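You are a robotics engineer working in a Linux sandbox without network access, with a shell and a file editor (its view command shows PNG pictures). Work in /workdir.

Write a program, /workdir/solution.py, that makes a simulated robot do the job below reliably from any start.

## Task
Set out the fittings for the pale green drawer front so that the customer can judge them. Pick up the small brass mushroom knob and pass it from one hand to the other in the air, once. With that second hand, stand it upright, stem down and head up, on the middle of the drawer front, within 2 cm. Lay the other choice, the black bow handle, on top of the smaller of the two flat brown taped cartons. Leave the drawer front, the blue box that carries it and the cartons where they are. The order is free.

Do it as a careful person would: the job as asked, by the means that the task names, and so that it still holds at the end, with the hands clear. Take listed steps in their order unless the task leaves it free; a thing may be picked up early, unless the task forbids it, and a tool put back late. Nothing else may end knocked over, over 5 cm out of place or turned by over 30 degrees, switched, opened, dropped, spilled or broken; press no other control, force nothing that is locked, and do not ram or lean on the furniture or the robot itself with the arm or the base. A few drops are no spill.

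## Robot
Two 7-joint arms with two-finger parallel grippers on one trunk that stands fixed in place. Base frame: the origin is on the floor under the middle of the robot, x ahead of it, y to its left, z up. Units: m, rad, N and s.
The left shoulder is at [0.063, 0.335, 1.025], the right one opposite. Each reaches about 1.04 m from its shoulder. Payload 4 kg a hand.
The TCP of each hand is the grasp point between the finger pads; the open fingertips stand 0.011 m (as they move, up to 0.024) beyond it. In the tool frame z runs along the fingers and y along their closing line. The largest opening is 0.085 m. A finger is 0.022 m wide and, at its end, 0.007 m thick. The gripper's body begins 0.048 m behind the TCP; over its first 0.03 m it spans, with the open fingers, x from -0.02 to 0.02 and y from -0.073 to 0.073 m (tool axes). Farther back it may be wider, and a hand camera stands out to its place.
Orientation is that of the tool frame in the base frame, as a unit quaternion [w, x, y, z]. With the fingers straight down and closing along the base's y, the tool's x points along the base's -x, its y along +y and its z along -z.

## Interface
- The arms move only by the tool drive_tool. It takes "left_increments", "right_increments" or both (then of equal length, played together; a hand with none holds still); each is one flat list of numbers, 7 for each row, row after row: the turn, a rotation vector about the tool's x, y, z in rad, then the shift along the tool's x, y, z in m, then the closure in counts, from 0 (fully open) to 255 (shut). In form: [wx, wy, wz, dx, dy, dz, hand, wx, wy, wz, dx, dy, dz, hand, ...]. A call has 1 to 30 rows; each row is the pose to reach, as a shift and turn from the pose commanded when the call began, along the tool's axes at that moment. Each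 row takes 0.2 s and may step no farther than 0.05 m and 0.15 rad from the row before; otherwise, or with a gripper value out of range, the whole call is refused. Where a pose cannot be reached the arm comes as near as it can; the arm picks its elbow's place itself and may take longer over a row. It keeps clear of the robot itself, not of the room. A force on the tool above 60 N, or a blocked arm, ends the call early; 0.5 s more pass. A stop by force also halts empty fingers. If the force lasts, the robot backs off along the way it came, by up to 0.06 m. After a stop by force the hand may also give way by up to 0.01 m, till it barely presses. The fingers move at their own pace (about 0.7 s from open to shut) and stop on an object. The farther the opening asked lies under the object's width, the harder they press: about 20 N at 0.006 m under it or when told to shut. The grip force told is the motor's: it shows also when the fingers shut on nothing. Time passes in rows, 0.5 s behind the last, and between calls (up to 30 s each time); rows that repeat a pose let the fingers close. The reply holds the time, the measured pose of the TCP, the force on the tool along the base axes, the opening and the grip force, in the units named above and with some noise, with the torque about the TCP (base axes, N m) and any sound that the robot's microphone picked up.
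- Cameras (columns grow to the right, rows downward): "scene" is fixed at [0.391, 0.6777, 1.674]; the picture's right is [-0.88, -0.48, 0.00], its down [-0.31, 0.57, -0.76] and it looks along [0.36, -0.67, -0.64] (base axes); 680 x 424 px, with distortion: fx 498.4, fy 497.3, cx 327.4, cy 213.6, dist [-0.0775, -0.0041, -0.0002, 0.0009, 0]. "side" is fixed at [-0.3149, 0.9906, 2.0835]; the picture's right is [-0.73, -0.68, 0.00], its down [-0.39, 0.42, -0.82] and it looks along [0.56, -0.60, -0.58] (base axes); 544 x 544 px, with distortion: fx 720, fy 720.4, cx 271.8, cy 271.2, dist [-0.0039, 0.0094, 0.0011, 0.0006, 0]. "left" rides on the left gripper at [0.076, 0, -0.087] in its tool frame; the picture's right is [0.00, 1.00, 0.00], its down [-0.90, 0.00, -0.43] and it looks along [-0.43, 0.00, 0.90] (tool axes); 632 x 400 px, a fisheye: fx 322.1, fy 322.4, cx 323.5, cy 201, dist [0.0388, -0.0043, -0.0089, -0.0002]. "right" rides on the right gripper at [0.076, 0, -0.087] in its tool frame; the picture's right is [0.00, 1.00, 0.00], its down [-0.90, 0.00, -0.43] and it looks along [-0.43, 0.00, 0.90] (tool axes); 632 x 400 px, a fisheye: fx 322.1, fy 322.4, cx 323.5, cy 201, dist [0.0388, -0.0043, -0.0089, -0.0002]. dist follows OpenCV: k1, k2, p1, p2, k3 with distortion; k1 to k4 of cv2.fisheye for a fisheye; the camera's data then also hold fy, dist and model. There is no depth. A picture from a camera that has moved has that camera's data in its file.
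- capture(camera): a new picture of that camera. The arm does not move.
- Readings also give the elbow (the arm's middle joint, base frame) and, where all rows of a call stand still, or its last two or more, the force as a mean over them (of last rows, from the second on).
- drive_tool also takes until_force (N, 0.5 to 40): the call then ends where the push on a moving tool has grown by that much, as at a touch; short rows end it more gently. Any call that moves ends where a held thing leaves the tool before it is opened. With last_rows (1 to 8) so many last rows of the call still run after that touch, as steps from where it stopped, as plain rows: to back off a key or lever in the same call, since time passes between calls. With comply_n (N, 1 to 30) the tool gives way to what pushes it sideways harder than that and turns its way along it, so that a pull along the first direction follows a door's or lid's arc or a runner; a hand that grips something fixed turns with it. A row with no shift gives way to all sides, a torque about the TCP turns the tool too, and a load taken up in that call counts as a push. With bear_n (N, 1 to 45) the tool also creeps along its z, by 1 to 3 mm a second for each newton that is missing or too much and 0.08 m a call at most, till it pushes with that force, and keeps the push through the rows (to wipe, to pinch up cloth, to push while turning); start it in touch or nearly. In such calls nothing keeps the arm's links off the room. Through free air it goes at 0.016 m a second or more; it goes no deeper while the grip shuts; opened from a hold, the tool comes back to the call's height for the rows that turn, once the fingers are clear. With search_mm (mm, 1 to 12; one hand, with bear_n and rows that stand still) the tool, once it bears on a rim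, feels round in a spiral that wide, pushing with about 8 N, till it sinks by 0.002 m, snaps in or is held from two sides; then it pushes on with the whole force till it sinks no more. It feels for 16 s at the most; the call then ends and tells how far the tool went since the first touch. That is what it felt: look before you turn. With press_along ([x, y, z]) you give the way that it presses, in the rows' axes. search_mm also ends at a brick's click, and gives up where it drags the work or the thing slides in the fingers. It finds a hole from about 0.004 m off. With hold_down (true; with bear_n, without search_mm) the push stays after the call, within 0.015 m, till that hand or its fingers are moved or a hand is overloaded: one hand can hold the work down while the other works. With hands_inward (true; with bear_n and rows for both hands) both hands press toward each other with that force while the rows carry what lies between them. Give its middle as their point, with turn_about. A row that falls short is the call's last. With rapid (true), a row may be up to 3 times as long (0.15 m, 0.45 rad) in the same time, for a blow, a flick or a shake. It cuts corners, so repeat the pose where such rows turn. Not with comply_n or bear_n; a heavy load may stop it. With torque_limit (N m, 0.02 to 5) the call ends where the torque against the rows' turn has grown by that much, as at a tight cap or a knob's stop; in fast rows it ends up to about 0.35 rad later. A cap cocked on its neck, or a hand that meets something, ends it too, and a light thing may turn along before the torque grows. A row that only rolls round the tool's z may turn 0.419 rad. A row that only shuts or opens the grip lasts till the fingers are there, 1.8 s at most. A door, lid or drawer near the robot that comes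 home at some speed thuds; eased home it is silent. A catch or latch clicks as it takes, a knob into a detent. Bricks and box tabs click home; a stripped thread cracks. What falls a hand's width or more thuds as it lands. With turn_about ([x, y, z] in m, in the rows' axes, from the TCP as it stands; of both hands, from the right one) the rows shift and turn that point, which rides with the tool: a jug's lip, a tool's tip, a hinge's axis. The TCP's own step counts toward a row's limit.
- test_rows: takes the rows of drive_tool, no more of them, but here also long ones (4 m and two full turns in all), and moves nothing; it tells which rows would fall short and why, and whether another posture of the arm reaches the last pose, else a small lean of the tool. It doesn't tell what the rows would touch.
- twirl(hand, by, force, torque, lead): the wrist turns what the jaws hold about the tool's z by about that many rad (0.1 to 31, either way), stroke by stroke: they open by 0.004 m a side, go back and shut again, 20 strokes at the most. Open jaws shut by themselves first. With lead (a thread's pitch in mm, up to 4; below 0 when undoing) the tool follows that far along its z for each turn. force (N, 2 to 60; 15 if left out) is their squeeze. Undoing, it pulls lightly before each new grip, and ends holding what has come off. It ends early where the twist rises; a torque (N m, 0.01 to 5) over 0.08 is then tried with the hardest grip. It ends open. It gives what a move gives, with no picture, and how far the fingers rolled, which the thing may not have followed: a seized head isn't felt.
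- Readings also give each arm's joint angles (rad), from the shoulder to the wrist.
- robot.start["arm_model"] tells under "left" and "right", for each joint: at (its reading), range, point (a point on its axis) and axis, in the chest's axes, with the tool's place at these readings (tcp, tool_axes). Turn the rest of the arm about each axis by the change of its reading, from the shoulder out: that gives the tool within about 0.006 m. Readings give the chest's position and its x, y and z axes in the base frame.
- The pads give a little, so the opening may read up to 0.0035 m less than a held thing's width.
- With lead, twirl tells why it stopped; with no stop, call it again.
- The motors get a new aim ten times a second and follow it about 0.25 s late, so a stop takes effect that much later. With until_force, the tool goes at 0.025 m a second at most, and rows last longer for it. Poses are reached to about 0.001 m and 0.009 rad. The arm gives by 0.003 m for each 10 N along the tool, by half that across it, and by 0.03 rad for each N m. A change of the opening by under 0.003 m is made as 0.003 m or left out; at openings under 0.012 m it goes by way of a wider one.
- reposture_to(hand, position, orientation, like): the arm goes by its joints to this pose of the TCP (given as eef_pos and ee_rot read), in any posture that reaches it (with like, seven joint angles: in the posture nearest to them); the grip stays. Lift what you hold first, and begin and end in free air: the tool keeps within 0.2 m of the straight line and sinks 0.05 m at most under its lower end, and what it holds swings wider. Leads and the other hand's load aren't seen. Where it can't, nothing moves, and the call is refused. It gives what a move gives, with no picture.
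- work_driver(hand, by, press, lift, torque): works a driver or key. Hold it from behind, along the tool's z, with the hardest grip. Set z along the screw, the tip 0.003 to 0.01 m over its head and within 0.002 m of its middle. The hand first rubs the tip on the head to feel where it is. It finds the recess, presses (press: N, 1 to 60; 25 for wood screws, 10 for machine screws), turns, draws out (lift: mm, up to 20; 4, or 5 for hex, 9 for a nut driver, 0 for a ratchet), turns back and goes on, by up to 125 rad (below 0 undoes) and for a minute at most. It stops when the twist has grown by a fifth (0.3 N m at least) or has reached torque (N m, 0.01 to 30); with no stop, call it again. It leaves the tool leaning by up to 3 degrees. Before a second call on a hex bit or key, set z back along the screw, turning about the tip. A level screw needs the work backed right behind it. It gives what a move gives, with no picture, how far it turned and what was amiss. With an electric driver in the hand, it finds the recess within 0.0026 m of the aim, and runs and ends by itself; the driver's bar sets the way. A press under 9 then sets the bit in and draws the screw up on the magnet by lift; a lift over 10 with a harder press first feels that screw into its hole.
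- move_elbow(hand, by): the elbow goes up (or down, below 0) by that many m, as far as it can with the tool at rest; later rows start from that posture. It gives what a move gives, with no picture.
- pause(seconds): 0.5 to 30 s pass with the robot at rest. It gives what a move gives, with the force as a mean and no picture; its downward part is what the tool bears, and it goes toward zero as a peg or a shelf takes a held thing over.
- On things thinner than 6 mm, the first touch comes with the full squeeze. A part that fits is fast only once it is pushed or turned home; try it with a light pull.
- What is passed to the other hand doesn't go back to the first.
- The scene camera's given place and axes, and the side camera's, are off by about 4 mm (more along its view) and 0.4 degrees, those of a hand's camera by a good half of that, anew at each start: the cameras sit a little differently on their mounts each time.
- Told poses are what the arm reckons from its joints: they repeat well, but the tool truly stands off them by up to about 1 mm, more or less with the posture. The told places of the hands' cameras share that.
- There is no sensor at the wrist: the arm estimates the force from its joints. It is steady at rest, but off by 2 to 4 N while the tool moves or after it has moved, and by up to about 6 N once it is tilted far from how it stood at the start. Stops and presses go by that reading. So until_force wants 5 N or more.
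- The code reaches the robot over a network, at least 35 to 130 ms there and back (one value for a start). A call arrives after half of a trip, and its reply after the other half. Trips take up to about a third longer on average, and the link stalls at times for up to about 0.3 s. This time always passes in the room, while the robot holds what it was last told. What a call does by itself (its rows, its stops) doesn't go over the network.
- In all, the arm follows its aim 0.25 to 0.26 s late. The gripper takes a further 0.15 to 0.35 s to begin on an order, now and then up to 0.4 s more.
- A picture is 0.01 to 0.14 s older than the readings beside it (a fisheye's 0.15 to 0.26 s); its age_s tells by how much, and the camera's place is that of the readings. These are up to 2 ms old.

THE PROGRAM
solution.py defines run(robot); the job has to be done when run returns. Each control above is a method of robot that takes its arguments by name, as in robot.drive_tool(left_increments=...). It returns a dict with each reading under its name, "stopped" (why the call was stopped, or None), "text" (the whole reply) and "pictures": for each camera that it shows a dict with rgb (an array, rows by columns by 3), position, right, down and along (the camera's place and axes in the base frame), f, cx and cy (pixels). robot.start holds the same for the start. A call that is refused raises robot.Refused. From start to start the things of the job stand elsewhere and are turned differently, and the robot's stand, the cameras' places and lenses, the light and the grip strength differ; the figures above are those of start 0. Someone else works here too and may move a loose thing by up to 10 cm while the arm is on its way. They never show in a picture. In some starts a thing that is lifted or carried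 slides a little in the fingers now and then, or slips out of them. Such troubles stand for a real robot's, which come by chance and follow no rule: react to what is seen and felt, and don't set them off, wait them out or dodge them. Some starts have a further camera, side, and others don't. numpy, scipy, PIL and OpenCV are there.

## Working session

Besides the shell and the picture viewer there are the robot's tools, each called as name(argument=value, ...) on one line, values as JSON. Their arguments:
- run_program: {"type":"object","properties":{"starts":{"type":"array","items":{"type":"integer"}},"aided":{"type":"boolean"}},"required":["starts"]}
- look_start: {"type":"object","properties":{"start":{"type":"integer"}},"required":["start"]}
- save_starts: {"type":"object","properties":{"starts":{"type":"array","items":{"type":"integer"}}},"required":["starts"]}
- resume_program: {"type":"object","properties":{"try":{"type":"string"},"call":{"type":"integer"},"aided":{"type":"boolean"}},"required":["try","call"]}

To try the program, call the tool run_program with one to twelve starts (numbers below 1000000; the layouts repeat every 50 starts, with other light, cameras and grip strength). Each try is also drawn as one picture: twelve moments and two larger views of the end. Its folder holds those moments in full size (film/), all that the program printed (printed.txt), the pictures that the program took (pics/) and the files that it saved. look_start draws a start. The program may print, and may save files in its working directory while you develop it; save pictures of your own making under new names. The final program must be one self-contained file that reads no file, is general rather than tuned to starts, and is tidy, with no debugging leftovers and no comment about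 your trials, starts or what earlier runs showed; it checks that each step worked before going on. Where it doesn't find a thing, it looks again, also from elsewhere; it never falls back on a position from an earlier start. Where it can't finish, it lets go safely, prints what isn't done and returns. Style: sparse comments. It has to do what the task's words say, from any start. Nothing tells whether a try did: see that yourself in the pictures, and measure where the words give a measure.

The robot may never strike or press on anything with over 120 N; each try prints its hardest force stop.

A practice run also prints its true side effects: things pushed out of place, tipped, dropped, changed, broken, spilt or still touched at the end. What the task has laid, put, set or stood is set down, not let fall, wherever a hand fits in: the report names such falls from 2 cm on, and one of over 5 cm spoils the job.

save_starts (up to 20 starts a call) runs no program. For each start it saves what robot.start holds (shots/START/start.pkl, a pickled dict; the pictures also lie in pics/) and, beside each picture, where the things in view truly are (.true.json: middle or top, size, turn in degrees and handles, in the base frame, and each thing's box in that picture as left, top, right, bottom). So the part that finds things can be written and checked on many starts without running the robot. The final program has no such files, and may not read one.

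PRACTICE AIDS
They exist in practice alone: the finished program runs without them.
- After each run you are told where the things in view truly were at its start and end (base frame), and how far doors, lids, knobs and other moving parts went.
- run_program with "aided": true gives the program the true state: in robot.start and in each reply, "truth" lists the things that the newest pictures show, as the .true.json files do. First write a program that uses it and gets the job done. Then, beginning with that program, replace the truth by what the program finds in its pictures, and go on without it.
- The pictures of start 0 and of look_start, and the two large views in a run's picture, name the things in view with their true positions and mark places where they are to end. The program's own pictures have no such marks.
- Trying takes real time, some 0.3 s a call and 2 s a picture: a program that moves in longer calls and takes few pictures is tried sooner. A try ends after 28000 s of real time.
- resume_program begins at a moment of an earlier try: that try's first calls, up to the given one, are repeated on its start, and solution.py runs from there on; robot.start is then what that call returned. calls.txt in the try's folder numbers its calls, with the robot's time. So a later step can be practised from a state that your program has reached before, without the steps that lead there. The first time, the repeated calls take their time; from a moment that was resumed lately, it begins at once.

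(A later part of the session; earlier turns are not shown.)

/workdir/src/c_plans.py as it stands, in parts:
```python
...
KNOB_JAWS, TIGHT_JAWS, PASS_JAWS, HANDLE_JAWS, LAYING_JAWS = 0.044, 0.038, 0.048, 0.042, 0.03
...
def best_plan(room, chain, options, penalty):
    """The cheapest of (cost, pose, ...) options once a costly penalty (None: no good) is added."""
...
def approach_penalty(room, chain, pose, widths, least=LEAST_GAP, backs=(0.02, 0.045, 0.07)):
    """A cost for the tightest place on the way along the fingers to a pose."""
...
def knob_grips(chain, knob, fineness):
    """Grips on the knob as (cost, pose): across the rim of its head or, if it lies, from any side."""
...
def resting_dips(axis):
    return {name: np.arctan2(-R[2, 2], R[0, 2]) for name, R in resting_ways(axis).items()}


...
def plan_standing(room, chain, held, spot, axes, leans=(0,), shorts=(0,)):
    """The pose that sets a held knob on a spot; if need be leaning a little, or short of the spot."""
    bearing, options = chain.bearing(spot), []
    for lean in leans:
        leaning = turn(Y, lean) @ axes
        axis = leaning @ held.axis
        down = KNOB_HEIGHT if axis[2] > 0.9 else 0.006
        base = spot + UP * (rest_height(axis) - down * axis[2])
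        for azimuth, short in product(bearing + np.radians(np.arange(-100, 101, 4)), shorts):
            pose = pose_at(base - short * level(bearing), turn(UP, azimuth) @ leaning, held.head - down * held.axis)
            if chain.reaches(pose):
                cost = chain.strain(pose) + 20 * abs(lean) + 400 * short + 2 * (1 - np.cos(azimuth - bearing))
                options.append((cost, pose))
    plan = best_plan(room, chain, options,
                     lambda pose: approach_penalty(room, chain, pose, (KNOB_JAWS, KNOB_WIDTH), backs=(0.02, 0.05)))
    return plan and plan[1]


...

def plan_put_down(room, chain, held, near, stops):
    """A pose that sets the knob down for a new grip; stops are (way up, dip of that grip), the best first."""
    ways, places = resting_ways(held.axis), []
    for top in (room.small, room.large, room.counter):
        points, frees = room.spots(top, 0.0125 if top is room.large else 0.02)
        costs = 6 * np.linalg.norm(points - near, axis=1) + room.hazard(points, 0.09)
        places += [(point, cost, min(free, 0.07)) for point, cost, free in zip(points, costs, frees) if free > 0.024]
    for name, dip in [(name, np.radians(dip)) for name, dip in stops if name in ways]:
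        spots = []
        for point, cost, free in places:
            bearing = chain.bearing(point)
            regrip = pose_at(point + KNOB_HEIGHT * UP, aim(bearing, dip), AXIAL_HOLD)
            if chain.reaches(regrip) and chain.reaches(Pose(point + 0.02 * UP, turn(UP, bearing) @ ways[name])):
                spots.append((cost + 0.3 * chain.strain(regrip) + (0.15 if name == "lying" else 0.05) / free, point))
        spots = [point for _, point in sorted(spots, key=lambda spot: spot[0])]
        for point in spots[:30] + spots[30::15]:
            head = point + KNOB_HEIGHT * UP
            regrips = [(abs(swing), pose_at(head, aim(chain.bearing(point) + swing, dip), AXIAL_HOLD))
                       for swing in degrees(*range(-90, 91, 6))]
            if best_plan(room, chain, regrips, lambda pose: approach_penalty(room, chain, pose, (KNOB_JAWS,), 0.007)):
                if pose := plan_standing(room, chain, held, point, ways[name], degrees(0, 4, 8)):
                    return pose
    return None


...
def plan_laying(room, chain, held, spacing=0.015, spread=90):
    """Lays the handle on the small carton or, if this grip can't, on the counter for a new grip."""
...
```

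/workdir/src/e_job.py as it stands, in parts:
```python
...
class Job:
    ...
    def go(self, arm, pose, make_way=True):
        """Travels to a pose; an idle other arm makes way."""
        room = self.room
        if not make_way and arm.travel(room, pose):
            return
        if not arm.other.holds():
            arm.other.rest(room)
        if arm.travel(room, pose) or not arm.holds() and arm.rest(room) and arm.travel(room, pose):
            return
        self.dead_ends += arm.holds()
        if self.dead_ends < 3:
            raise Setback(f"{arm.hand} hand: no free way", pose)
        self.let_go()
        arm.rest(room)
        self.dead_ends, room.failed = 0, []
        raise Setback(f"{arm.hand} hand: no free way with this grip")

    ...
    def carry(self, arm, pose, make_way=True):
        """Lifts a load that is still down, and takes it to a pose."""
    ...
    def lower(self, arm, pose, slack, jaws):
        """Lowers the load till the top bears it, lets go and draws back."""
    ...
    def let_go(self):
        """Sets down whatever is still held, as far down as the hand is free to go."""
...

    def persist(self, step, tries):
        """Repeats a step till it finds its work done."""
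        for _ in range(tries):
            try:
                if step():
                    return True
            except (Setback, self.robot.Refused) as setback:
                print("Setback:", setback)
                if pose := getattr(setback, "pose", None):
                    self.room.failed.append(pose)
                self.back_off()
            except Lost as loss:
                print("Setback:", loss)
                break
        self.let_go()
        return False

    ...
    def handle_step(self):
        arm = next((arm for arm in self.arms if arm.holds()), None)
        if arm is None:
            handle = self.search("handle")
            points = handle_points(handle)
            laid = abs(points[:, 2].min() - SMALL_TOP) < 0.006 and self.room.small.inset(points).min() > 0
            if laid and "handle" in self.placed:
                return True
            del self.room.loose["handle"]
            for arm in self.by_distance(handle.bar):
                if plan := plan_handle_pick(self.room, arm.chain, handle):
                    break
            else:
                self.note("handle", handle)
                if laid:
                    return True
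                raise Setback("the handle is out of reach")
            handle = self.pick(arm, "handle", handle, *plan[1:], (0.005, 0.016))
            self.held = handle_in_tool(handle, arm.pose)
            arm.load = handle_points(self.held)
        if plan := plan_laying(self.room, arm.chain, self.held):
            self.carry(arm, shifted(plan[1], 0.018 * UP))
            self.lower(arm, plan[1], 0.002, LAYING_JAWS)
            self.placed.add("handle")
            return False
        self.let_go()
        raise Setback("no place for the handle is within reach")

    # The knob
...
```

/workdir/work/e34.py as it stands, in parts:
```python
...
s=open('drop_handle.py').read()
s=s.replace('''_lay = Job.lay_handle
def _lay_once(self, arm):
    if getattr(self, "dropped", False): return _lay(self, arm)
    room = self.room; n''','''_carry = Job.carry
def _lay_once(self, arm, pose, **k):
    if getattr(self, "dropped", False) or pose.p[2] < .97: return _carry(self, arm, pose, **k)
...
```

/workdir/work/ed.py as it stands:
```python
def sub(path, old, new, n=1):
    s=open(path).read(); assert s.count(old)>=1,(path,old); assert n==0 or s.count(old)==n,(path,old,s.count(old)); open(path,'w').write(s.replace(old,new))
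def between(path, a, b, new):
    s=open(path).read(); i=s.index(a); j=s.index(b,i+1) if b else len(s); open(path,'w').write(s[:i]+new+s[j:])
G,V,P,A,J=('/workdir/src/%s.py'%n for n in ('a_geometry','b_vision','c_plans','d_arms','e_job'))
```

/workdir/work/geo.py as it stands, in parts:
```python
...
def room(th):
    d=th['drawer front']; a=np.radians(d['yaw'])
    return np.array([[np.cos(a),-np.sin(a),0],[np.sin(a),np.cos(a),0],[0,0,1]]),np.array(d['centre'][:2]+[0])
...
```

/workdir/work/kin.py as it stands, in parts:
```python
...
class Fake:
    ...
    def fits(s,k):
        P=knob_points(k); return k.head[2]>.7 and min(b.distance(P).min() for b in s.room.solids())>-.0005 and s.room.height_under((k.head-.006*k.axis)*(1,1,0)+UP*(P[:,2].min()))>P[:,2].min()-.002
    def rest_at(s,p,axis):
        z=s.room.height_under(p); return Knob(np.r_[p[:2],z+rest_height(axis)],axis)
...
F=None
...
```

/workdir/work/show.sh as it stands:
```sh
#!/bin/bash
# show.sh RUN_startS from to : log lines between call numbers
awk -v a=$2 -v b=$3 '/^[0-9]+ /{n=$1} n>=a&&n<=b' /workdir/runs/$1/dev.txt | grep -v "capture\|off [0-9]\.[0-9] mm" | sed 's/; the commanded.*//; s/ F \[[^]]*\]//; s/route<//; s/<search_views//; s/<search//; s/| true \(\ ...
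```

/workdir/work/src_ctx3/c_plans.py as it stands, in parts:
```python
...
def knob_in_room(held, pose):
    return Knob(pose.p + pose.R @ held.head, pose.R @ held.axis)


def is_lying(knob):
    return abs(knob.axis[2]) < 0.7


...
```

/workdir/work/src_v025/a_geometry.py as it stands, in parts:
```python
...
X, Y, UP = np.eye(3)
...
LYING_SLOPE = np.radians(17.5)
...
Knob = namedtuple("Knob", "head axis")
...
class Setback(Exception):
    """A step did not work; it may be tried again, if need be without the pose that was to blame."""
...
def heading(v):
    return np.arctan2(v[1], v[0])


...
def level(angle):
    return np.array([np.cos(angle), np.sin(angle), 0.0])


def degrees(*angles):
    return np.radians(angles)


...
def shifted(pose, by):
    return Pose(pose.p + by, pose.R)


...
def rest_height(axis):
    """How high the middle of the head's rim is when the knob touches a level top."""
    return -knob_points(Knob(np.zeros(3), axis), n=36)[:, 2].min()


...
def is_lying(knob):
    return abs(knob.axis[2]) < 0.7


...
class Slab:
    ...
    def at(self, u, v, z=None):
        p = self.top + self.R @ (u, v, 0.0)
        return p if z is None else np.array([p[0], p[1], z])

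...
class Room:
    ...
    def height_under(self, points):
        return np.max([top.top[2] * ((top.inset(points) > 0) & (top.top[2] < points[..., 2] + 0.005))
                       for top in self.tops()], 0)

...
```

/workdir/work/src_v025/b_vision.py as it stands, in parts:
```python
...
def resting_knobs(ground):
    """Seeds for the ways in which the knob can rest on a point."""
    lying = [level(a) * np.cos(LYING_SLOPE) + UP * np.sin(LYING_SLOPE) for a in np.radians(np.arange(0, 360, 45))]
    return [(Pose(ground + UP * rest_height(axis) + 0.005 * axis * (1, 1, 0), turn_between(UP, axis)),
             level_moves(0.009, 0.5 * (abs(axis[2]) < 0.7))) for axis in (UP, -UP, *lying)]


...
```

run_program(starts=[24,74,174,224], aided=true)

```text
start 24: the program ran to its end; ended at 262 s after 116 calls; force stops 0; side effects: none; picture: runs/027_start24/film.png
truly, at the start (base frame, m): brass knob middle [0.97, 0.113, 0.988], turned -69.0 degrees; drawer front middle [0.82, 0.03, 1.058], turned 0.0 degrees; bow handle middle [0.658, -0.624, 0.876], turned 99.0 degrees; runner kit carton middle [0.858, 0.047, 0.947], turned -90.0 degrees
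truly, at the end (base frame, m): brass knob middle [0.808, 0.019, 1.08], turned -99.0 degrees; drawer front middle [0.815, 0.023, 1.058], turned -3.0 degrees; bow handle middle [0.866, -0.154, 0.981], turned -167.0 degrees; runner kit carton middle [0.858, 0.047, 0.947], turned -90.0 degrees
truly, parts that move: lunch box lid turns from 0 (shut) to 105 (open) degrees: -0 at the start, -0 to -0 on the way, -0 at the end; oven mode dial turns from 0 (shut) to 120 (open) degrees: 0 at the start, 0 to 0 on the way, 0 at the end; oven temperature dial turns from 0 (shut) to 270 (open) degrees: 0 at the start, 0 to 0 on the way, 0 at the end
['Setback: left hand: stopped in row 5 (left hand): the hel', 'Done.']

start 74: the program ran to its end; ended at 225 s after 96 calls; force stops 0; side effects: none; picture: runs/027_start74/film.png
truly, at the start (base frame, m): brass knob middle [0.97, 0.113, 0.988], turned -69.0 degrees; drawer front middle [0.82, 0.03, 1.058], turned 0.0 degrees; bow handle middle [0.658, -0.624, 0.876], turned 99.0 degrees; runner kit carton middle [0.858, 0.047, 0.947], turned -90.0 degrees
truly, at the end (base frame, m): brass knob middle [0.809, 0.021, 1.08], turned -90.0 degrees; drawer front middle [0.816, 0.024, 1.058], turned -3.0 degrees; bow handle middle [0.859, -0.161, 0.981], turned -177.0 degrees; runner kit carton middle [0.858, 0.047, 0.947], turned -90.0 degrees
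truly, parts that move: lunch box lid turns from 0 (shut) to 105 (open) degrees: -0 at the start, -0 to -0 on the way, -0 at the end; oven temperature dial turns from 0 (shut) to 270 (open) degrees: 0 at the start, 0 to 0 on the way, 0 at the end
['Done.']

start 174: the program ran to its end; ended at 526 s after 271 calls; force stops 0; side effects: none; picture: runs/027_start174/film.png
truly, at the start (base frame, m): brass knob middle [0.97, 0.113, 0.988], turned -69.0 degrees; drawer front middle [0.82, 0.03, 1.058], turned 0.0 degrees; bow handle middle [0.658, -0.624, 0.876], turned 99.0 degrees; runner kit carton middle [0.858, 0.047, 0.947], turned -90.0 degrees
truly, at the end (base frame, m): brass knob middle [0.808, 0.018, 1.08], turned 44.0 degrees; drawer front middle [0.815, 0.021, 1.058], turned -3.0 degrees; bow handle middle [0.858, -0.162, 0.981], turned -177.0 degrees; runner kit carton middle [0.858, 0.047, 0.947], turned -90.0 degrees
truly, parts that move: lunch box lid turns from 0 (shut) to 105 (open) degrees: -0 at the start, -0 to -0 on the way, -0 at the end
['Setback: no place for the knob is within reach', 'Setback: no place for the knob is within reach', 'Setback: no place for the knob is within reach', 'Done.']

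start 224: the program ran to its end; ended at 211 s after 99 calls; force stops 0; side effects: none; picture: runs/027_start224/film.png
truly, at the start (base frame, m): brass knob middle [0.97, 0.113, 0.988], turned -69.0 degrees; drawer front middle [0.82, 0.03, 1.058], turned 0.0 degrees; bow handle middle [0.658, -0.624, 0.876], turned 99.0 degrees; runner kit carton middle [0.858, 0.047, 0.947], turned -90.0 degrees
truly, at the end (base frame, m): brass knob middle [0.807, 0.018, 1.08], turned -109.0 degrees; drawer front middle [0.815, 0.022, 1.058], turned -3.0 degrees; bow handle middle [0.866, -0.155, 0.981], turned -167.0 degrees; runner kit carton middle [0.858, 0.047, 0.947], turned -90.0 degrees
truly, parts that move: lunch box lid turns from 0 (shut) to 105 (open) degrees: -0 at the start, -0 to -0 on the way, -0 at the end
['Setback: the handle is not where it was', 'Done.']
```

```bash
cd /workdir; for s in 24 74 174 224; do grep -m1 -A3 "grip<pick<pick_knob 2" runs/027_start$s/dev.txt | grep "w[0-9]\|held" | cut -c1-200; done; work/show.sh 027_start174 38 260 190 | grep "grip<pick<pick_knob 2\|spot_held\|spot_knob  \|!!\|jaws<lower" | sed 's/ q \[[^]]*\]//; s/err \[[^]]*\]//; s/\[\[.*//'
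```

```text
45 t99 L grip<pick<pick_knob 2 [0.961, 0.12, 1.009] q [0.0, 1.3, -0.4, 0.2, -0.3, 0.9, 0.4] w29.6 F [-1.1, 1.2, 2.7]   
   spot_held_knob guess at [0.97  0.111 0.989] tilt 0 az 175 hold [-2.2 -0.3 17. ] a37 ay0.32 | err [ 0.1 -0.9  0.5] | true [0.97, 0.112, 0.988] tilt 3 yaw -69.0 [[0.94, 0.82], [0.96, 0.84]]
44 t99 L grip<pick<pick_knob 2 [0.962, 0.12, 1.011] q [0.0, 1.3, -0.4, 0.2, -0.3, 0.9, 0.4] w28.8 F [0.8, 0.3, 2.4]   
   spot_held_knob guess at [0.971 0.111 0.989] tilt 5 az -68 hold [-3.5 -0.1 18.4] a33 ay0.36 | err [-0.1  0.2  0.1] | true [0.971, 0.111, 0.989] tilt 6 yaw -67.0 [[0.82, 0.81], [0.93, 0.78]]
44 t93 L grip<pick<pick_knob 2 [0.961, 0.121, 1.012] q [-0.0, 1.2, -0.4, 0.4, -0.3, 0.8, 0.5] w28.5 F [-4.2, 0.6, 5.8]   
   spot_held_knob guess at [0.97  0.114 0.994] tilt 8 az 21 hold [-0.2 -1.6 14.2] a29 ay0.21 | err [-1.3  2.6  5.4] | true [0.971, 0.111, 0.989] tilt 7 yaw -67.0 [[0.68, 0.79], [0.8, 0.76]]
48 t105 L grip<pick<pick_knob 2 [0.962, 0.119, 1.01] q [0.0, 1.3, -0.6, 0.2, -0.1, 0.9, 0.4] w29.7 F [1.1, 1.7, 3.5]   
   spot_held_knob guess at [0.97  0.112 0.991] tilt 4 az -90 hold [-1.8 -0.3 13.9] a35 ay0.37 | err [-0.1  1.2  3.4] | true [0.97, 0.111, 0.988] tilt 4 yaw -69.0 [[0.87, 0.84], [0.99, 0.78]]
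44 t93 L grip<pick<pick_knob 2 [0.961, 0.121, 1.012] w28.5   
   spot_held_knob guess at [0.97  0.114 0.994] tilt 8 az 21 hold [-0.2 -1.6 14.2] a29 ay0.21 |  T[0.971, 0.111, 0.989] tilt 7 yaw -67.0 
52 t108 L jaws<lower<set_down 1 [0.683, 0.179, 0.956] w43.7   
   spot_knob  at [0.701 0.177 0.932] tilt 73 az -67 |  T[0.7, 0.176, 0.933] tilt 72 yaw 14.0 
63 t126 L grip<pick<pick_knob 2 [0.69, 0.178, 0.941] w32.9   
68 t135 L jaws<lower<set_down 1 [0.683, 0.18, 0.941] w43.7   
   spot_knob  at [0.693 0.186 0.932] tilt 73 az -16 |  T[0.692, 0.186, 0.932] tilt 73 yaw 65.0 
79 t152 L grip<pick<pick_knob 2 [0.697, 0.184, 0.946] w30.7   
   spot_held_knob guess at [0.692 0.185 0.933] tilt 73 az -16 hold [-0.2 -0.1 11.5] a-3 ay-0.01 |  T[0.692, 0.186, 0.932] tilt 73 yaw 63.0 
   spot_held_knob guess at [0.691 0.197 0.95 ] tilt 73 az -12 hold [-0.3 -0.1 11.4] a-3 ay-0.01 |  T[0.691, 0.198, 0.95] tilt 73 yaw 67.0 
85 t160 L jaws<lower<set_down 1 [0.697, 0.197, 0.944] w43.7   
   spot_knob  at [0.692 0.198 0.932] tilt 72 az -14 |  T[0.691, 0.198, 0.932] tilt 73 yaw 67.0 
96 t175 L grip<pick<pick_knob 2 [0.694, 0.197, 0.945] w30.7   
   spot_held_knob guess at [0.692 0.198 0.935] tilt 73 az -13 hold [-0.1 -0.1 10.1] a-27 ay-0.02 |  T[0.691, 0.198, 0.932] tilt 73 yaw 66.0 
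   spot_held_knob guess at [0.691 0.211 0.95 ] tilt 74 az -15 hold [-0.3 -0.1 10. ] a-27 ay-0.02 |  T[0.691, 0.211, 0.947] tilt 74 yaw 66.0 
103 t184 L jaws<lower<set_down 1 [0.693, 0.21, 0.945] w43.7   
   spot_knob  at [0.69  0.21  0.932] tilt 73 az -15 |  T[0.691, 0.21, 0.932] tilt 73 yaw 65.0 
114 t202 L grip<pick<pick_knob 2 [0.695, 0.208, 0.946] w30.3   
   spot_held_knob guess None T[0.691, 0.21, 0.932] tilt 73 yaw 64.0 
   spot_held_knob guess at [0.69  0.224 0.952] tilt 74 az -12 hold [ 6.6 -0.1  9. ] a25 ay0.18 |  T[0.69, 0.223, 0.95] tilt 71 yaw 67.0 
121 t217 L jaws<lower<set_down 1 [0.695, 0.221, 0.946] w44.0   
   spot_knob  at [0.691 0.223 0.932] tilt 73 az -14 |  T[0.691, 0.223, 0.932] tilt 73 yaw 68.0 
136 t253 L grip<pick<pick_knob 2 [0.687, 0.224, 0.941] w30.7   
   spot_held_knob guess at [0.692 0.223 0.932] tilt 73 az -11 hold [ 0.8 -0.6 14.6] a-47 ay-0.03 |  T[0.691, 0.223, 0.932] tilt 73 yaw 68.0 
   spot_held_knob guess at [0.691 0.236 0.951] tilt 73 az -27 hold [ 0.7 -0.2 14.5] a-47 ay-0.03 |  T[0.69, 0.236, 0.95] tilt 74 yaw 52.0 
143 t263 L jaws<lower<set_down 1 [0.686, 0.239, 0.941] w43.7   
   spot_knob  at [0.69  0.237 0.932] tilt 72 az -28 |  T[0.69, 0.237, 0.932] tilt 73 yaw 52.0 
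158 t297 L grip<pick<pick_knob 2 [0.687, 0.238, 0.946] w30.7   
   spot_held_knob guess at [0.688 0.238 0.933] tilt 74 az -30 hold [-3.5 -0.5 14.7] a-166 ay-0.04 |  T[0.69, 0.237, 0.932] tilt 73 yaw 52.0 
161 t311 L jaws<lower<let_go 1 [0.687, 0.238, 0.946] w43.7   
!! Setback: no place for the knob is within reach
   spot_knob  at [0.69  0.237 0.932] tilt 72 az -27 |  T[0.69, 0.237, 0.932] tilt 73 yaw 52.0 
173 t336 L grip<pick<pick_knob 2 [0.687, 0.238, 0.946] w30.7   
   spot_held_knob guess at [0.689 0.238 0.932] tilt 73 az -29 hold [-3.4  0.2 15. ] a-168 ay0.00 |  T[0.69, 0.236, 0.932] tilt 73 yaw 50.0 
176 t350 L jaws<lower<let_go 1 [0.687, 0.238, 0.946] w43.7   
!! Setback: no place for the knob is within reach
   spot_knob  at [0.69  0.238 0.932] tilt 73 az -28 |  T[0.69, 0.237, 0.932] tilt 73 yaw 50.0 
187 t373 L grip<pick<pick_knob 2 [0.687, 0.238, 0.947] w30.7   
   spot_held_knob guess at [0.689 0.237 0.932] tilt 74 az -32 hold [-3.  -0.2 15.4] a-166 ay-0.01 |  T[0.69, 0.236, 0.932] tilt 73 yaw 49.0 
190 t388 L jaws<lower<let_go 1 [0.687, 0.238, 0.946] w43.7   
!! Setback: no place for the knob is within reach
   spot_knob  at [0.69  0.236 0.932] tilt 73 az -32 |  T[0.69, 0.236, 0.932] tilt 73 yaw 49.0 
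202 t409 L grip<pick<pick_knob 2 [0.694, 0.235, 0.947] w30.7   
   spot_held_knob guess at [0.69  0.236 0.936] tilt 73 az -31 hold [-0.3  0.7  9.2] a-12 ay-0.03 |  T[0.689, 0.237, 0.932] tilt 73 yaw 52.0 
   spot_held_knob guess at [0.69  0.247 0.948] tilt 70 az 6 hold [-2.4  0.7 11.4] a-12 ay-0.03 |  T[0.689, 0.247, 0.947] tilt 71 yaw 86.0 
209 t419 L jaws<lower<set_down 1 [0.695, 0.249, 0.947] w43.7   
   spot_knob  at [0.69  0.249 0.932] tilt 73 az 7 |  T[0.69, 0.247, 0.932] tilt 73 yaw 88.0 
220 t434 L grip<pick<pick_knob 2 [0.698, 0.248, 0.946] w30.7   
   spot_held_knob guess at [0.699 0.248 0.934] tilt 52 az 8 hold [ 6.8 -0.2  8.2] a28 ay-0.00 |  T[0.69, 0.247, 0.932] tilt 73 yaw 88.0 
   spot_held_knob guess at [0.69  0.251 0.947] tilt 22 az -55 hold [1.7 0.  9. ] a6 ay0.02 |  T[0.69, 0.25, 0.943] tilt 21 yaw 10.0 
   spot_held_knob guess at [0.691 0.251 0.945] tilt 22 az -55 hold [ 0.3 -0.3 10.9] a6 ay0.02 |  T[0.69, 0.251, 0.943] tilt 21 yaw 10.0 
   spot_held_knob guess at [0.693 0.259 0.951] tilt 0 az 85 hold [ 0.4 -0.  10.9] a6 ay0.02 |  T[0.694, 0.259, 0.95] tilt 1 yaw 97.0 
230 t454 L jaws<lower<set_down 1 [0.684, 0.253, 0.944] w43.7   
   spot_knob  at [0.693 0.26  0.933] tilt 0 az 0 |  T[0.694, 0.26, 0.933] tilt 0 yaw 97.0 
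241 t470 L grip<pick<pick_knob 2 [0.694, 0.26, 0.953] w31.4   
   spot_held_knob guess at [0.696 0.261 0.935] tilt 0 az -21 hold [1.8 0.1 8.8] a90 ay-0.00 |  T[0.693, 0.26, 0.933] tilt 1 yaw 98.0 
   spot_held_knob guess at [0.802 0.025 1.127] tilt 48 az 121 hold [ 0.2 -0.  10.4] a90 ay-0.00 |  T[0.801, 0.025, 1.126] tilt 48 yaw 29.0 
   spot_held_knob guess at [0.801 0.024 1.127] tilt 48 az 121 hold [ 2.7 -0.  12.3] a14 ay0.00 |  T[0.802, 0.024, 1.128] tilt 48 yaw 29.0 
   spot_held_knob guess at [0.807 0.018 1.098] tilt 0 az 139 hold [ 2.6 -0.  12.3] a14 ay0.00 |  T[0.808, 0.019, 1.098] tilt 1 yaw 44.0 
```

```bash
cd /workdir/work; cp -r ../src src_v027; sed -n 1,200p kin.py | cut -c1-220 | sed -n '1,12p;60,140p'
```

```text
"""Kinematic stand-in for the robot: tests the planning logic with the knob in odd places. usage: kin.py mode seed0 seed1 [v]"""
import sys,time,os; sys.path.insert(0,'/workdir/work')
from geo import load
exec(''.join(open('/workdir/src/%s.py'%n).read() for n in ('a_geometry','b_vision','c_plans','d_arms','e_job')))
np.set_printoptions(linewidth=200,suppress=True,precision=3)
VERB=len(sys.argv)>4
def desc(pose):
    z=pose.R[:,2]; return 'az%4d dip%3d roll%3d'%(np.degrees(heading(-pose.R[:,1])-np.pi/2+np.pi)%360-180,np.degrees(np.arctan2(-z[2],pose.R[2,0])),np.degrees(np.arcsin(pose.R[2,1])))
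class Fake:
    class Refused(Exception): pass
    def __init__(s,n,rng,slip):
        s.start,th=load(n); D=th['drawer front']; s.rng=rng; s.slip=slip
            if h in s.grips: s.knob=knob_in_room(s.grips[h],pose)
            if h in s.hgrip: g=s.hgrip[h]; s.handle=Handle(pose.p+pose.R@g.bar,pose.R@g.along,pose.R@g.posts)
            if h in s.grips and want>s.w[h]:
                del s.grips[h]
                if not s.grips: s.land()
            if h in s.hgrip and want>s.w[h]: del s.hgrip[h]; s.hland()
            if h not in s.grips and h not in s.hgrip:
                k=knob_in_tool(s.knob,pose); d=pose.p+pose.R@HANDLE_HOLD-s.handle.bar
                if want<.02<s.w[h] and abs(k.head[0])<.02 and abs(k.head[1])<.012 and -.01<k.head[2]<.028:
                    ax=k.axis if abs(k.axis[1])>.5 else unit(k.axis*(1,0,1)); s.grips[h]=k=Knob(k.head*(1,0,1),ax); s.w[h]=max(rim_width(k),.026); s.picks+=1
                    if VERB: _p('   %s grips'%h,desc(pose),k.head,k.axis,s.q[h].round(1))
                elif want<.005<s.w[h] and np.linalg.norm(np.cross(d,s.handle.along))<.012 and abs(d@s.handle.along)<.07:
                    s.hgrip[h]=handle_in_tool(s.handle,pose); s.w[h]=.009; s.picks+=1
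                    if VERB: _p('   %s grips handle'%h,desc(pose),s.q[h].round(1))
                else: s.w[h]=want
            g=s.room.gap(pose,round(max(.002,s.w[h]),3))
            if g<s.worst[0]: s.worst=(g,[f.name for f in __import__('traceback').extract_stack()[-6:-2]])
            s.worst_arm=min(s.worst_arm,s.room.arm_gap(s.ch[h],q))
            if moved and not until_force and s.rng.random()<s.slip:
                if list(s.grips)==[h]: s.grips.clear(); s.land()
                elif h in s.hgrip: s.hgrip.clear(); s.hland()
                else: continue
                s.w[h]=0; s.slips+=1; stopped='left the tool'; s.cmd[h]=pose; break
        return s.reply(stopped)
F=None
Eyes.mount=lambda self,view,pose,width: Pose(pose.R.T@(view.eye-pose.p),pose.R.T@view.axes)
find_front=lambda views: F.room.front
measured=lambda view,slab,*a: slab
def _seen(view,P,least): return view.sees(P,F.room.blocks()).mean()>least and np.linalg.norm(P[0]-view.eye)<(.8 if view.fisheye else 1.2)
def spot_knob(view,room,guess=None): return F.knob if not F.grips and _seen(view,knob_points(F.knob),.25 if guess else .45) and (guess is None or np.linalg.norm(guess.head-F.knob.head)<.02) else None
def spot_handle(view,room,guess=None,second=None): return F.handle if _seen(view,handle_points(F.handle),.3 if guess else .6) and (guess is None or np.linalg.norm(guess.bar-F.handle.bar)<.02) else None
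spot_held_knob=lambda view,room,guess: knob_in_tool(F.knob,view.pose)
SPOTTERS.update(knob=spot_knob,handle=spot_handle)
_p=print; MSG=[]
def print(*a):
    MSG.append(' '.join(map(str,a))[9:45])
    if VERB: _p(*a)
_search=Router.search
def search(self,*a):
    t=time.time(); r=_search(self,*a)
    if r is None and VERB: _p('   NO ROUTE',self.arm.hand,self.margin,'from',self.ends[0].p,desc(self.ends[0]),self.arm.joints.round(1),'to',self.ends[1].p,desc(self.ends[1]),self.chain.posture(self.ends[1]),'spacing %.3
    return r
Router.search=search
AREAS={'left':(-.09,.16,.08,.30),'ledge':(-.165,-.10,-.15,.37),'end':(-.16,.16,.31,.38),'under':(-.095,-.05,-.12,.12),'right':(-.09,.1,-.25,-.08),'front':(-.145,.145,-.065,.065),'oven':(-.36,-.17,-.18,.33)}
def trial(mode,seed):
    global F
    rng=np.random.default_rng(seed); n=seed%50; F=Fake(n,rng,float(os.environ.get('SLIP',.03)) if mode in('slip','hslip') else 0); MSG.clear(); t0=time.time(); room=F.room; area=''
    job=Job(F)
    if mode[0]!='h':
        a=level(room.yaw+.15); F.handle=Handle(room.front.at(.04,-.19,SMALL_TOP+.006),a,np.cross(UP,a))
    job.persist(job.survey,2)
    if mode[0]=='h':
        ok=job.persist(job.handle_step,12); where=room.front.local(F.handle.bar); ok=ok and room.small.inset(handle_points(F.handle)).min()>0
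        _p(seed,'L%d'%n,'OK  ' if ok else 'FAIL',where[:2],'yaw%4d'%np.degrees(heading(F.handle.along)-room.yaw),'picks',F.picks,'slips',F.slips,'calls',F.calls,'gap %.1f arm %.0f'%(1e3*F.worst[0],1e3*F.worst_arm),'t%.0f
    job.note('handle',F.handle)
    if mode!='slip':
        names=['left','ledge','ledge','end','under','front','oven'] if mode=='giver' else ['left','ledge','under','right','front','front','oven']
        if os.environ.get('AREA'): names=os.environ['AREA'].split(',')
        area=rng.choice(names); u0,u1,v0,v1=AREAS[area]
        for i in range(1000):
            F.knob=F.rest_at(room.front.at(rng.uniform(u0,u1),rng.uniform(v0,v1),1.08 if area=='front' else 1.0),F.random_axis())
            if F.fits(F.knob) and np.linalg.norm(np.cross(F.knob.head-F.handle.bar,F.handle.along))>.04: break
        job.giver=job.arms[n==29]; job.passed=mode=='taker'; job.lifted.add('knob'); job.last_seen['knob']=F.knob.head; job.room.loose.pop('knob',None)
    k0=F.knob; ok=job.persist(job.knob_step,25) and job.knob_stands(F.knob) and job.persist(job.clear_hands,3); k=k0 if ok else F.knob
    _p(seed,'L%d'%n,'OK  ' if ok else 'FAIL',area,room.front.local(k.head),'up' if k.axis[2]>.9 else 'inv' if k.axis[2]<-.9 else 'ly%d'%np.degrees(wrapped(heading(k.axis)-room.yaw)),'P' if job.passed else '','picks',F.pi
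if __name__=='__main__':
    for seed in range(int(sys.argv[2]),int(sys.argv[3])): trial(sys.argv[1],seed)
```

```bash
cd /workdir/work; export OMP_NUM_THREADS=1; cat > e51.py <<'E'
from ed import *
sub(P,'''    """The pose that sets a held knob on a spot; if need be leaning a little, or short of the spot."""
''','''    """The pose that sets a held knob on a spot; if need be leaning a little, or short of the spot.

    A knob that is to lie has its head turned towards the arm, which makes the next grip easier.
    """
''')
sub(P,'''                options.append((cost, pose))
    plan = best_plan(room, chain, options,
''','''                options.append((cost + 4 * (abs(axis[2]) < 0.7) * np.cos(azimuth + heading(axis) - bearing), pose))
    plan = best_plan(room, chain, options,
''')
sub('kin.py',"open('/workdir/src/%s.py'%n)","open(os.environ.get('SRC','/workdir/src')+'/%s.py'%n)")
sub('kin.py',"if F.fits(F.knob) and np","if (is_lying(F.knob) or not os.environ.get('LYING')) and F.fits(F.knob) and np")
E
python3 e51.py; export LYING=1
(SRC=/workdir/work/src_v027 AREA=left,ledge,ledge,front python3 kin.py giver 0 70 > /tmp/g_old.txt; SRC=/workdir/work/src_v027 AREA=ledge,front,front,right python3 kin.py taker 100 140 > /tmp/t_old.txt) 2>&1 &
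(AREA=left,ledge,ledge,front python3 kin.py giver 0 70 > /tmp/g_new.txt; AREA=ledge,front,front,right python3 kin.py taker 100 140 > /tmp/t_new.txt) 2>&1; wait
for f in g_old g_new t_old t_new; do echo $f $(grep -c OK /tmp/$f.txt) $(grep -c FAIL /tmp/$f.txt) $(grep OK /tmp/$f.txt | grep -o "picks [0-9]*" | sort -k2 -n | uniq -c | awk '{printf "%s:%s ",$3,$1}'); done
```

```text
Still running in the background as job /tmp/bash_jobs.1000/a30e9af4afcd (pid 11121).
```

```bash
cat /tmp/bash_jobs.1000/a30e9af4afcd/stdout /tmp/bash_jobs.1000/a30e9af4afcd/stderr; for f in g_old g_new t_old t_new; do echo $f; grep FAIL /tmp/$f.txt | cut -c1-170; grep -E "picks ([6-9]|[1-9][0-9])" /tmp/$f.txt | grep OK | cut -c1-150; done
```

```text
g_old 70 0 2:31 3:11 4:26 5:2
g_new 69 1 2:31 3:11 4:23 5:1 6:2 7:1
t_old 35 5 1:2 2:33
t_new 35 5 1:2 2:33
g_old
g_new
18 L18 FAIL ledge [-0.123  0.245 -0.132] ly30  picks 25 slips 0 calls 283 gap 5.4 arm 175  t330 ['no place for the knob is within reac']
6 L6 OK   ledge [-0.153  0.109 -0.132] ly18 P picks 6 slips 0 calls 85 gap 3.2 arm 108  t14 []
8 L8 OK   left [-0.026  0.21  -0.077] ly67 P picks 7 slips 0 calls 92 gap 5.4 arm 110  t18 []
43 L43 OK   left [-0.013  0.289 -0.077] ly16 P picks 6 slips 0 calls 85 gap 3.2 arm 110  t14 []
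t_old
101 L1 FAIL front [0.089 0.024 0.015] ly144 P picks 0 slips 0 calls 25 gap 59.1 arm 116  t13 ['the knob is out of reach']
104 L4 FAIL front [0.087 0.008 0.015] ly-107 P picks 0 slips 0 calls 25 gap 60.0 arm 143  t14 ['the knob is out of reach']
111 L11 FAIL front [0.103 0.002 0.015] ly-19 P picks 0 slips 0 calls 25 gap 51.3 arm 109  t14 ['the knob is out of reach']
129 L29 FAIL right [ 0.088 -0.123 -0.077] ly-23 P picks 0 slips 0 calls 25 gap 37.1 arm 116  t14 ['the knob is out of reach']
132 L32 FAIL ledge [-0.152  0.363 -0.132] ly-135 P picks 0 slips 0 calls 25 gap 60.0 arm 229  t13 ['the knob is out of reach']
t_new
101 L1 FAIL front [0.089 0.024 0.015] ly144 P picks 0 slips 0 calls 25 gap 59.1 arm 116  t13 ['the knob is out of reach']
104 L4 FAIL front [0.087 0.008 0.015] ly-107 P picks 0 slips 0 calls 25 gap 60.0 arm 143  t12 ['the knob is out of reach']
111 L11 FAIL front [0.103 0.002 0.015] ly-19 P picks 0 slips 0 calls 25 gap 51.3 arm 109  t12 ['the knob is out of reach']
129 L29 FAIL right [ 0.088 -0.123 -0.077] ly-23 P picks 0 slips 0 calls 25 gap 37.1 arm 116  t13 ['the knob is out of reach']
132 L32 FAIL ledge [-0.152  0.363 -0.132] ly-135 P picks 0 slips 0 calls 25 gap 60.0 arm 229  t12 ['the knob is out of reach']
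```

```bash
cd /workdir/work; export OMP_NUM_THREADS=1 LYING=1; (AREA=left,ledge,ledge,front timeout 60 python3 -u kin.py giver 18 19 v | head -24 | cut -c1-150 > /tmp/a.txt; AREA=left,ledge,ledge,front python3 kin.py giver 8 9 v | cut -c1-150 >> /tmp/a.txt) & (SRC=/workdir/work/src_v027 AREA=left,ledge,ledge,front python3 kin.py giver 18 19 v | cut -c1-150;  SRC=/workdir/work/src_v027 AREA=left,ledge,ledge,front python3 kin.py giver 8 9 v | cut -c1-150); wait; echo NEW; cat /tmp/a.txt
```

```text
   left grips az -51 dip 40 roll  0 [-0.001 -0.     0.012] [0.843 0.    0.537] [-0.6  0.9 -0.8  1.4 -0.3  0.5  1.3]
   landed, fall -0.001 [-0.121  0.204 -0.132] [ 0.951 -0.071  0.301]
   left grips az  -4 dip 80 roll  0 [0.    0.    0.011] [ 0.991  0.    -0.131] [ 0.3  0.9  0.6  0.8 -0.5  1.3  0.2]
   landed, fall -0.001 [-0.127  0.217 -0.125] [0. 0. 1.]
   left grips az  -3 dip 90 roll  0 [-0.     0.     0.011] [-0. -0. -1.] [ 0.1  1.1  0.5  0.4 -0.4  1.7  0.1]
   right grips az  51 dip 28 roll 56 [0.004 0.    0.013] [ 0.97  -0.    -0.242] [ 0.9  0.9  1.   1.2  1.  -0.5 -0.6]
   landed, fall -0.001 [-0.007 -0.004  0.022] [0. 0. 1.]
18 L18 OK   ledge [-0.129  0.166 -0.132] ly-51 P picks 4 slips 0 calls 56 gap 5.6 arm 113  t7 []
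   left grips az  67 dip 50 roll  0 [-0.002  0.     0.012] [0.924 0.    0.383] [ 0.4  1.1  0.6  0.5  0.2  1.4 -1.3]
   landed, fall -0.001 [-0.122  0.255 -0.132] [0.951 0.073 0.301]
   left grips az   4 dip 99 roll  0 [ 0.006 -0.     0.011] [ 0.887 -0.    -0.462] [-0.1  1.1 -0.2  0.3  0.2  1.9 -0. ]
   landed, fall -0.001 [-0.128  0.254 -0.125] [0. 0. 1.]
   left grips az   4 dip 90 roll  0 [0.    0.    0.011] [-0. -0. -1.] [-0.1  0.9  0.   0.8 -0.   1.5  0. ]
   right grips az  48 dip 22 roll 47 [0.004 0.    0.013] [ 0.97  -0.    -0.242] [ 1.   0.9  1.   1.3  1.  -0.5 -0.7]
   landed, fall -0.001 [-0.007 -0.004  0.022] [0. 0. 1.]
8 L8 OK   left [-0.026  0.21  -0.077] ly67 P picks 4 slips 0 calls 61 gap 5.4 arm 110  t8 []
NEW
   left grips az -51 dip 40 roll  0 [-0.001 -0.     0.012] [0.843 0.    0.537] [-0.6  0.9 -0.8  1.4 -0.3  0.5  1.3]
   landed, fall -0.001 [-0.121  0.207 -0.132] [0.844 0.444 0.301]
   left grips az  27 dip 20 roll  0 [0.001 0.    0.013] [0.609 0.    0.793] [ 0.8  0.9  0.6  1.8 -1.2 -0.6  0.3]
   landed, fall -0.000 [-0.123  0.233 -0.132] [0.711 0.636 0.301]
   left grips az  31 dip 65 roll  0 [ 0.    -0.     0.012] [ 0.992 -0.     0.126] [ 0.2  0.7  0.1  1.2  0.3  0.9 -0.8]
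   landed, fall -0.001 [-0.123  0.245 -0.132] [0.819 0.489 0.301]
   left grips az-149 dip119 roll  0 [ 0.001 -0.     0.012] [-0.976  0.     0.216] [-0.2  0.8 -0.7  1.3  1.1  1.   1.8]
   landed, fall 0.000 [-0.123  0.245 -0.132] [0.819 0.489 0.301]
Setback: no place for the knob is within reach
   left grips az-149 dip119 roll  0 [ 0.001 -0.     0.012] [-0.976  0.     0.216] [-0.2  0.8 -0.7  1.3  1.1  1.   1.8]
   landed, fall 0.000 [-0.123  0.245 -0.132] [0.819 0.489 0.301]
Setback: no place for the knob is within reach
   left grips az-149 dip119 roll  0 [ 0.001 -0.     0.012] [-0.976  0.     0.216] [ 0.   0.7 -0.3  1.3  0.7  0.9  2. ]
   landed, fall 0.000 [-0.123  0.245 -0.132] [0.819 0.489 0.301]
Setback: no place for the knob is within reach
   left grips az-149 dip119 roll  0 [ 0.001 -0.     0.012] [-0.976  0.     0.216] [ 0.   0.7 -0.3  1.3  0.7  0.9  2. ]
   landed, fall 0.000 [-0.123  0.245 -0.132] [0.819 0.489 0.301]
Setback: no place for the knob is within reach
   left grips az-149 dip119 roll  0 [ 0.001 -0.     0.012] [-0.976  0.     0.216] [ 0.   0.7 -0.3  1.3  0.7  0.9  2. ]
   left grips az  67 dip 50 roll  0 [-0.002  0.     0.012] [0.924 0.    0.383] [ 0.4  1.1  0.6  0.5  0.2  1.4 -1.3]
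   landed, fall -0.001 [-0.123  0.251 -0.132] [ 0.776 -0.555  0.301]
   left grips az -35 dip 25 roll  0 [ 0.001 -0.     0.014] [ 0.676 -0.     0.737] [-1.2  1.2 -1.3  1.8  0.3  0.1  1. ]
   landed, fall -0.000 [-0.124  0.259 -0.132] [0.633 0.713 0.301]
   left grips az  38 dip 45 roll  0 [-0.001 -0.     0.013] [ 0.889 -0.     0.458] [-0.4  0.8 -0.9  1.7 -1.5 -1.1  1.2]
   landed, fall -0.000 [-0.124  0.258 -0.132] [0.726 0.618 0.301]
   left grips az  30 dip 65 roll  0 [ 0.    -0.     0.012] [ 0.992 -0.     0.126] [-0.5  0.9 -1.1  1.4 -1.9 -1.2  1.9]
   landed, fall -0.001 [-0.123  0.252 -0.132] [ 0.874 -0.382  0.301]
   left grips az  -3 dip 99 roll  0 [0.002 0.    0.01 ] [ 0.878  0.    -0.478] [-0.   1.1  0.3  0.3 -0.3  1.9  0.2]
   landed, fall -0.001 [-0.128  0.254 -0.125] [0. 0. 1.]
   left grips az   4 dip 90 roll  0 [0.    0.    0.011] [-0. -0. -1.] [ 0.   0.9  0.3  0.8 -0.2  1.5  0.1]
   right grips az  48 dip 22 roll 47 [0.004 0.    0.013] [ 0.97  -0.    -0.242] [ 1.   0.9  1.   1.3  1.  -0.5 -0.7]
   landed, fall -0.001 [-0.007 -0.004  0.022] [0. 0. 1.]
8 L8 OK   left [-0.026  0.21  -0.077] ly67 P picks 7 slips 0 calls 92 gap 5.4 arm 110  t13 []
```

```bash
cd /workdir/work; export OMP_NUM_THREADS=1 LYING=1; cp src_v027/c_plans.py ../src/c_plans.py; cat > e52.py <<'E'
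from ed import *
sub(G,'''def is_lying(knob):''','''def lying_axis(angle):
    return level(angle) * np.cos(LYING_SLOPE) + UP * np.sin(LYING_SLOPE)


def is_lying(knob):''')
sub(V,"    lying = [level(a) * np.cos(LYING_SLOPE) + UP * np.sin(LYING_SLOPE) for a in np.radians(np.arange(0, 360, 45))]\n","    lying = map(lying_axis, np.radians(np.arange(0, 360, 45)))\n")
sub(P,'''def plan_put_down(''','''def can_be_raised(room, chain, knob):
    """Whether a knob that is laid down like this can be gripped so as to stand it upright."""
    axis = lying_axis(heading(knob.axis))
    knob = Knob(np.r_[knob.head[:2], room.height_under(knob.head) + rest_height(axis)], axis)
    grips = [(cost, pose) for cost, pose in knob_grips(chain, knob, 1)
             if cost < 6 and resting_dips(pose.R.T @ axis).get("upright", 0) > 0.34]
    return best_plan(room, chain, grips, lambda pose: approach_penalty(room, chain, pose, (KNOB_JAWS,), 0.005))


def plan_put_down(''')
sub(P,'''                if pose := plan_standing(room, chain, held, point, ways[name], degrees(0, 4, 8)):
                    return pose
''','''                pose = plan_standing(room, chain, held, point, ways[name], degrees(0, 4, 8))
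                if pose and (name != "lying" or dip < 1 or can_be_raised(room, chain, knob_in_room(held, pose))):
                    return pose
''')
sub(J,'''            self.let_go()
            raise Setback("no place for the knob is within reach")
''','''            self.give_up_grip(arm, "no place for the knob is within reach")
''')
sub(J,'''        if plan := plan_laying(self.room, arm.chain, self.held):
            self.carry(arm, shifted(plan[1], 0.018 * UP))
            self.lower(arm, plan[1], 0.002, LAYING_JAWS)
            self.placed.add("handle")
            return False
        self.let_go()
        raise Setback("no place for the handle is within reach")
''','''        if plan := plan_laying(self.room, arm.chain, self.held):
            self.carry(arm, shifted(plan[1], 0.018 * UP))
            self.lower(arm, plan[1], 0.002, LAYING_JAWS)
            self.placed.add("handle")
        else:
            self.give_up_grip(arm, "no place for the handle is within reach")
        return False
''')
sub(J,'''    def persist(self''','''    def give_up_grip(self, arm, reason):
        pose = arm.goal
        self.let_go()
        raise Setback(reason, pose)

    def persist(self''')
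sub('kin.py',"        job.giver=job.arms[n==29]","""        if os.environ.get('CASE'):
            a=rng.uniform(-.7,.7); F.knob=F.rest_at(room.front.at(rng.uniform(-.135,-.12),rng.uniform(.1,.25),1.0),level(a)*np.cos(LYING_SLOPE)+UP*np.sin(LYING_SLOPE))
        job.giver=job.arms[n==29]""")
E
python3 e52.py
(CASE=1 SRC=/workdir/work/src_v027 timeout 550 python3 -u kin.py giver 200 230 > /tmp/c_old.txt) 2>&1 &
(CASE=1 timeout 550 python3 -u kin.py giver 200 230 > /tmp/c_new.txt) 2>&1; wait
for f in c_old c_new; do echo $f $(grep -c OK /tmp/$f.txt) $(grep -c FAIL /tmp/$f.txt) $(grep OK /tmp/$f.txt | grep -o "picks [0-9]*" | sort -k2 -n | uniq -c | awk '{printf "%s:%s ",$3,$1}'); grep -E "FAIL|picks ([5-9]|[1-9][0-9])" /tmp/$f.txt | cut -c1-150; done
```

```text
c_old 30 0 3:24 4:5 5:1
203 L3 OK   ledge [-0.124  0.203 -0.132] ly-37 P picks 5 slips 0 calls 69 gap 4.9 arm 110  t8 []
c_new 30 0 3:24 4:6
```

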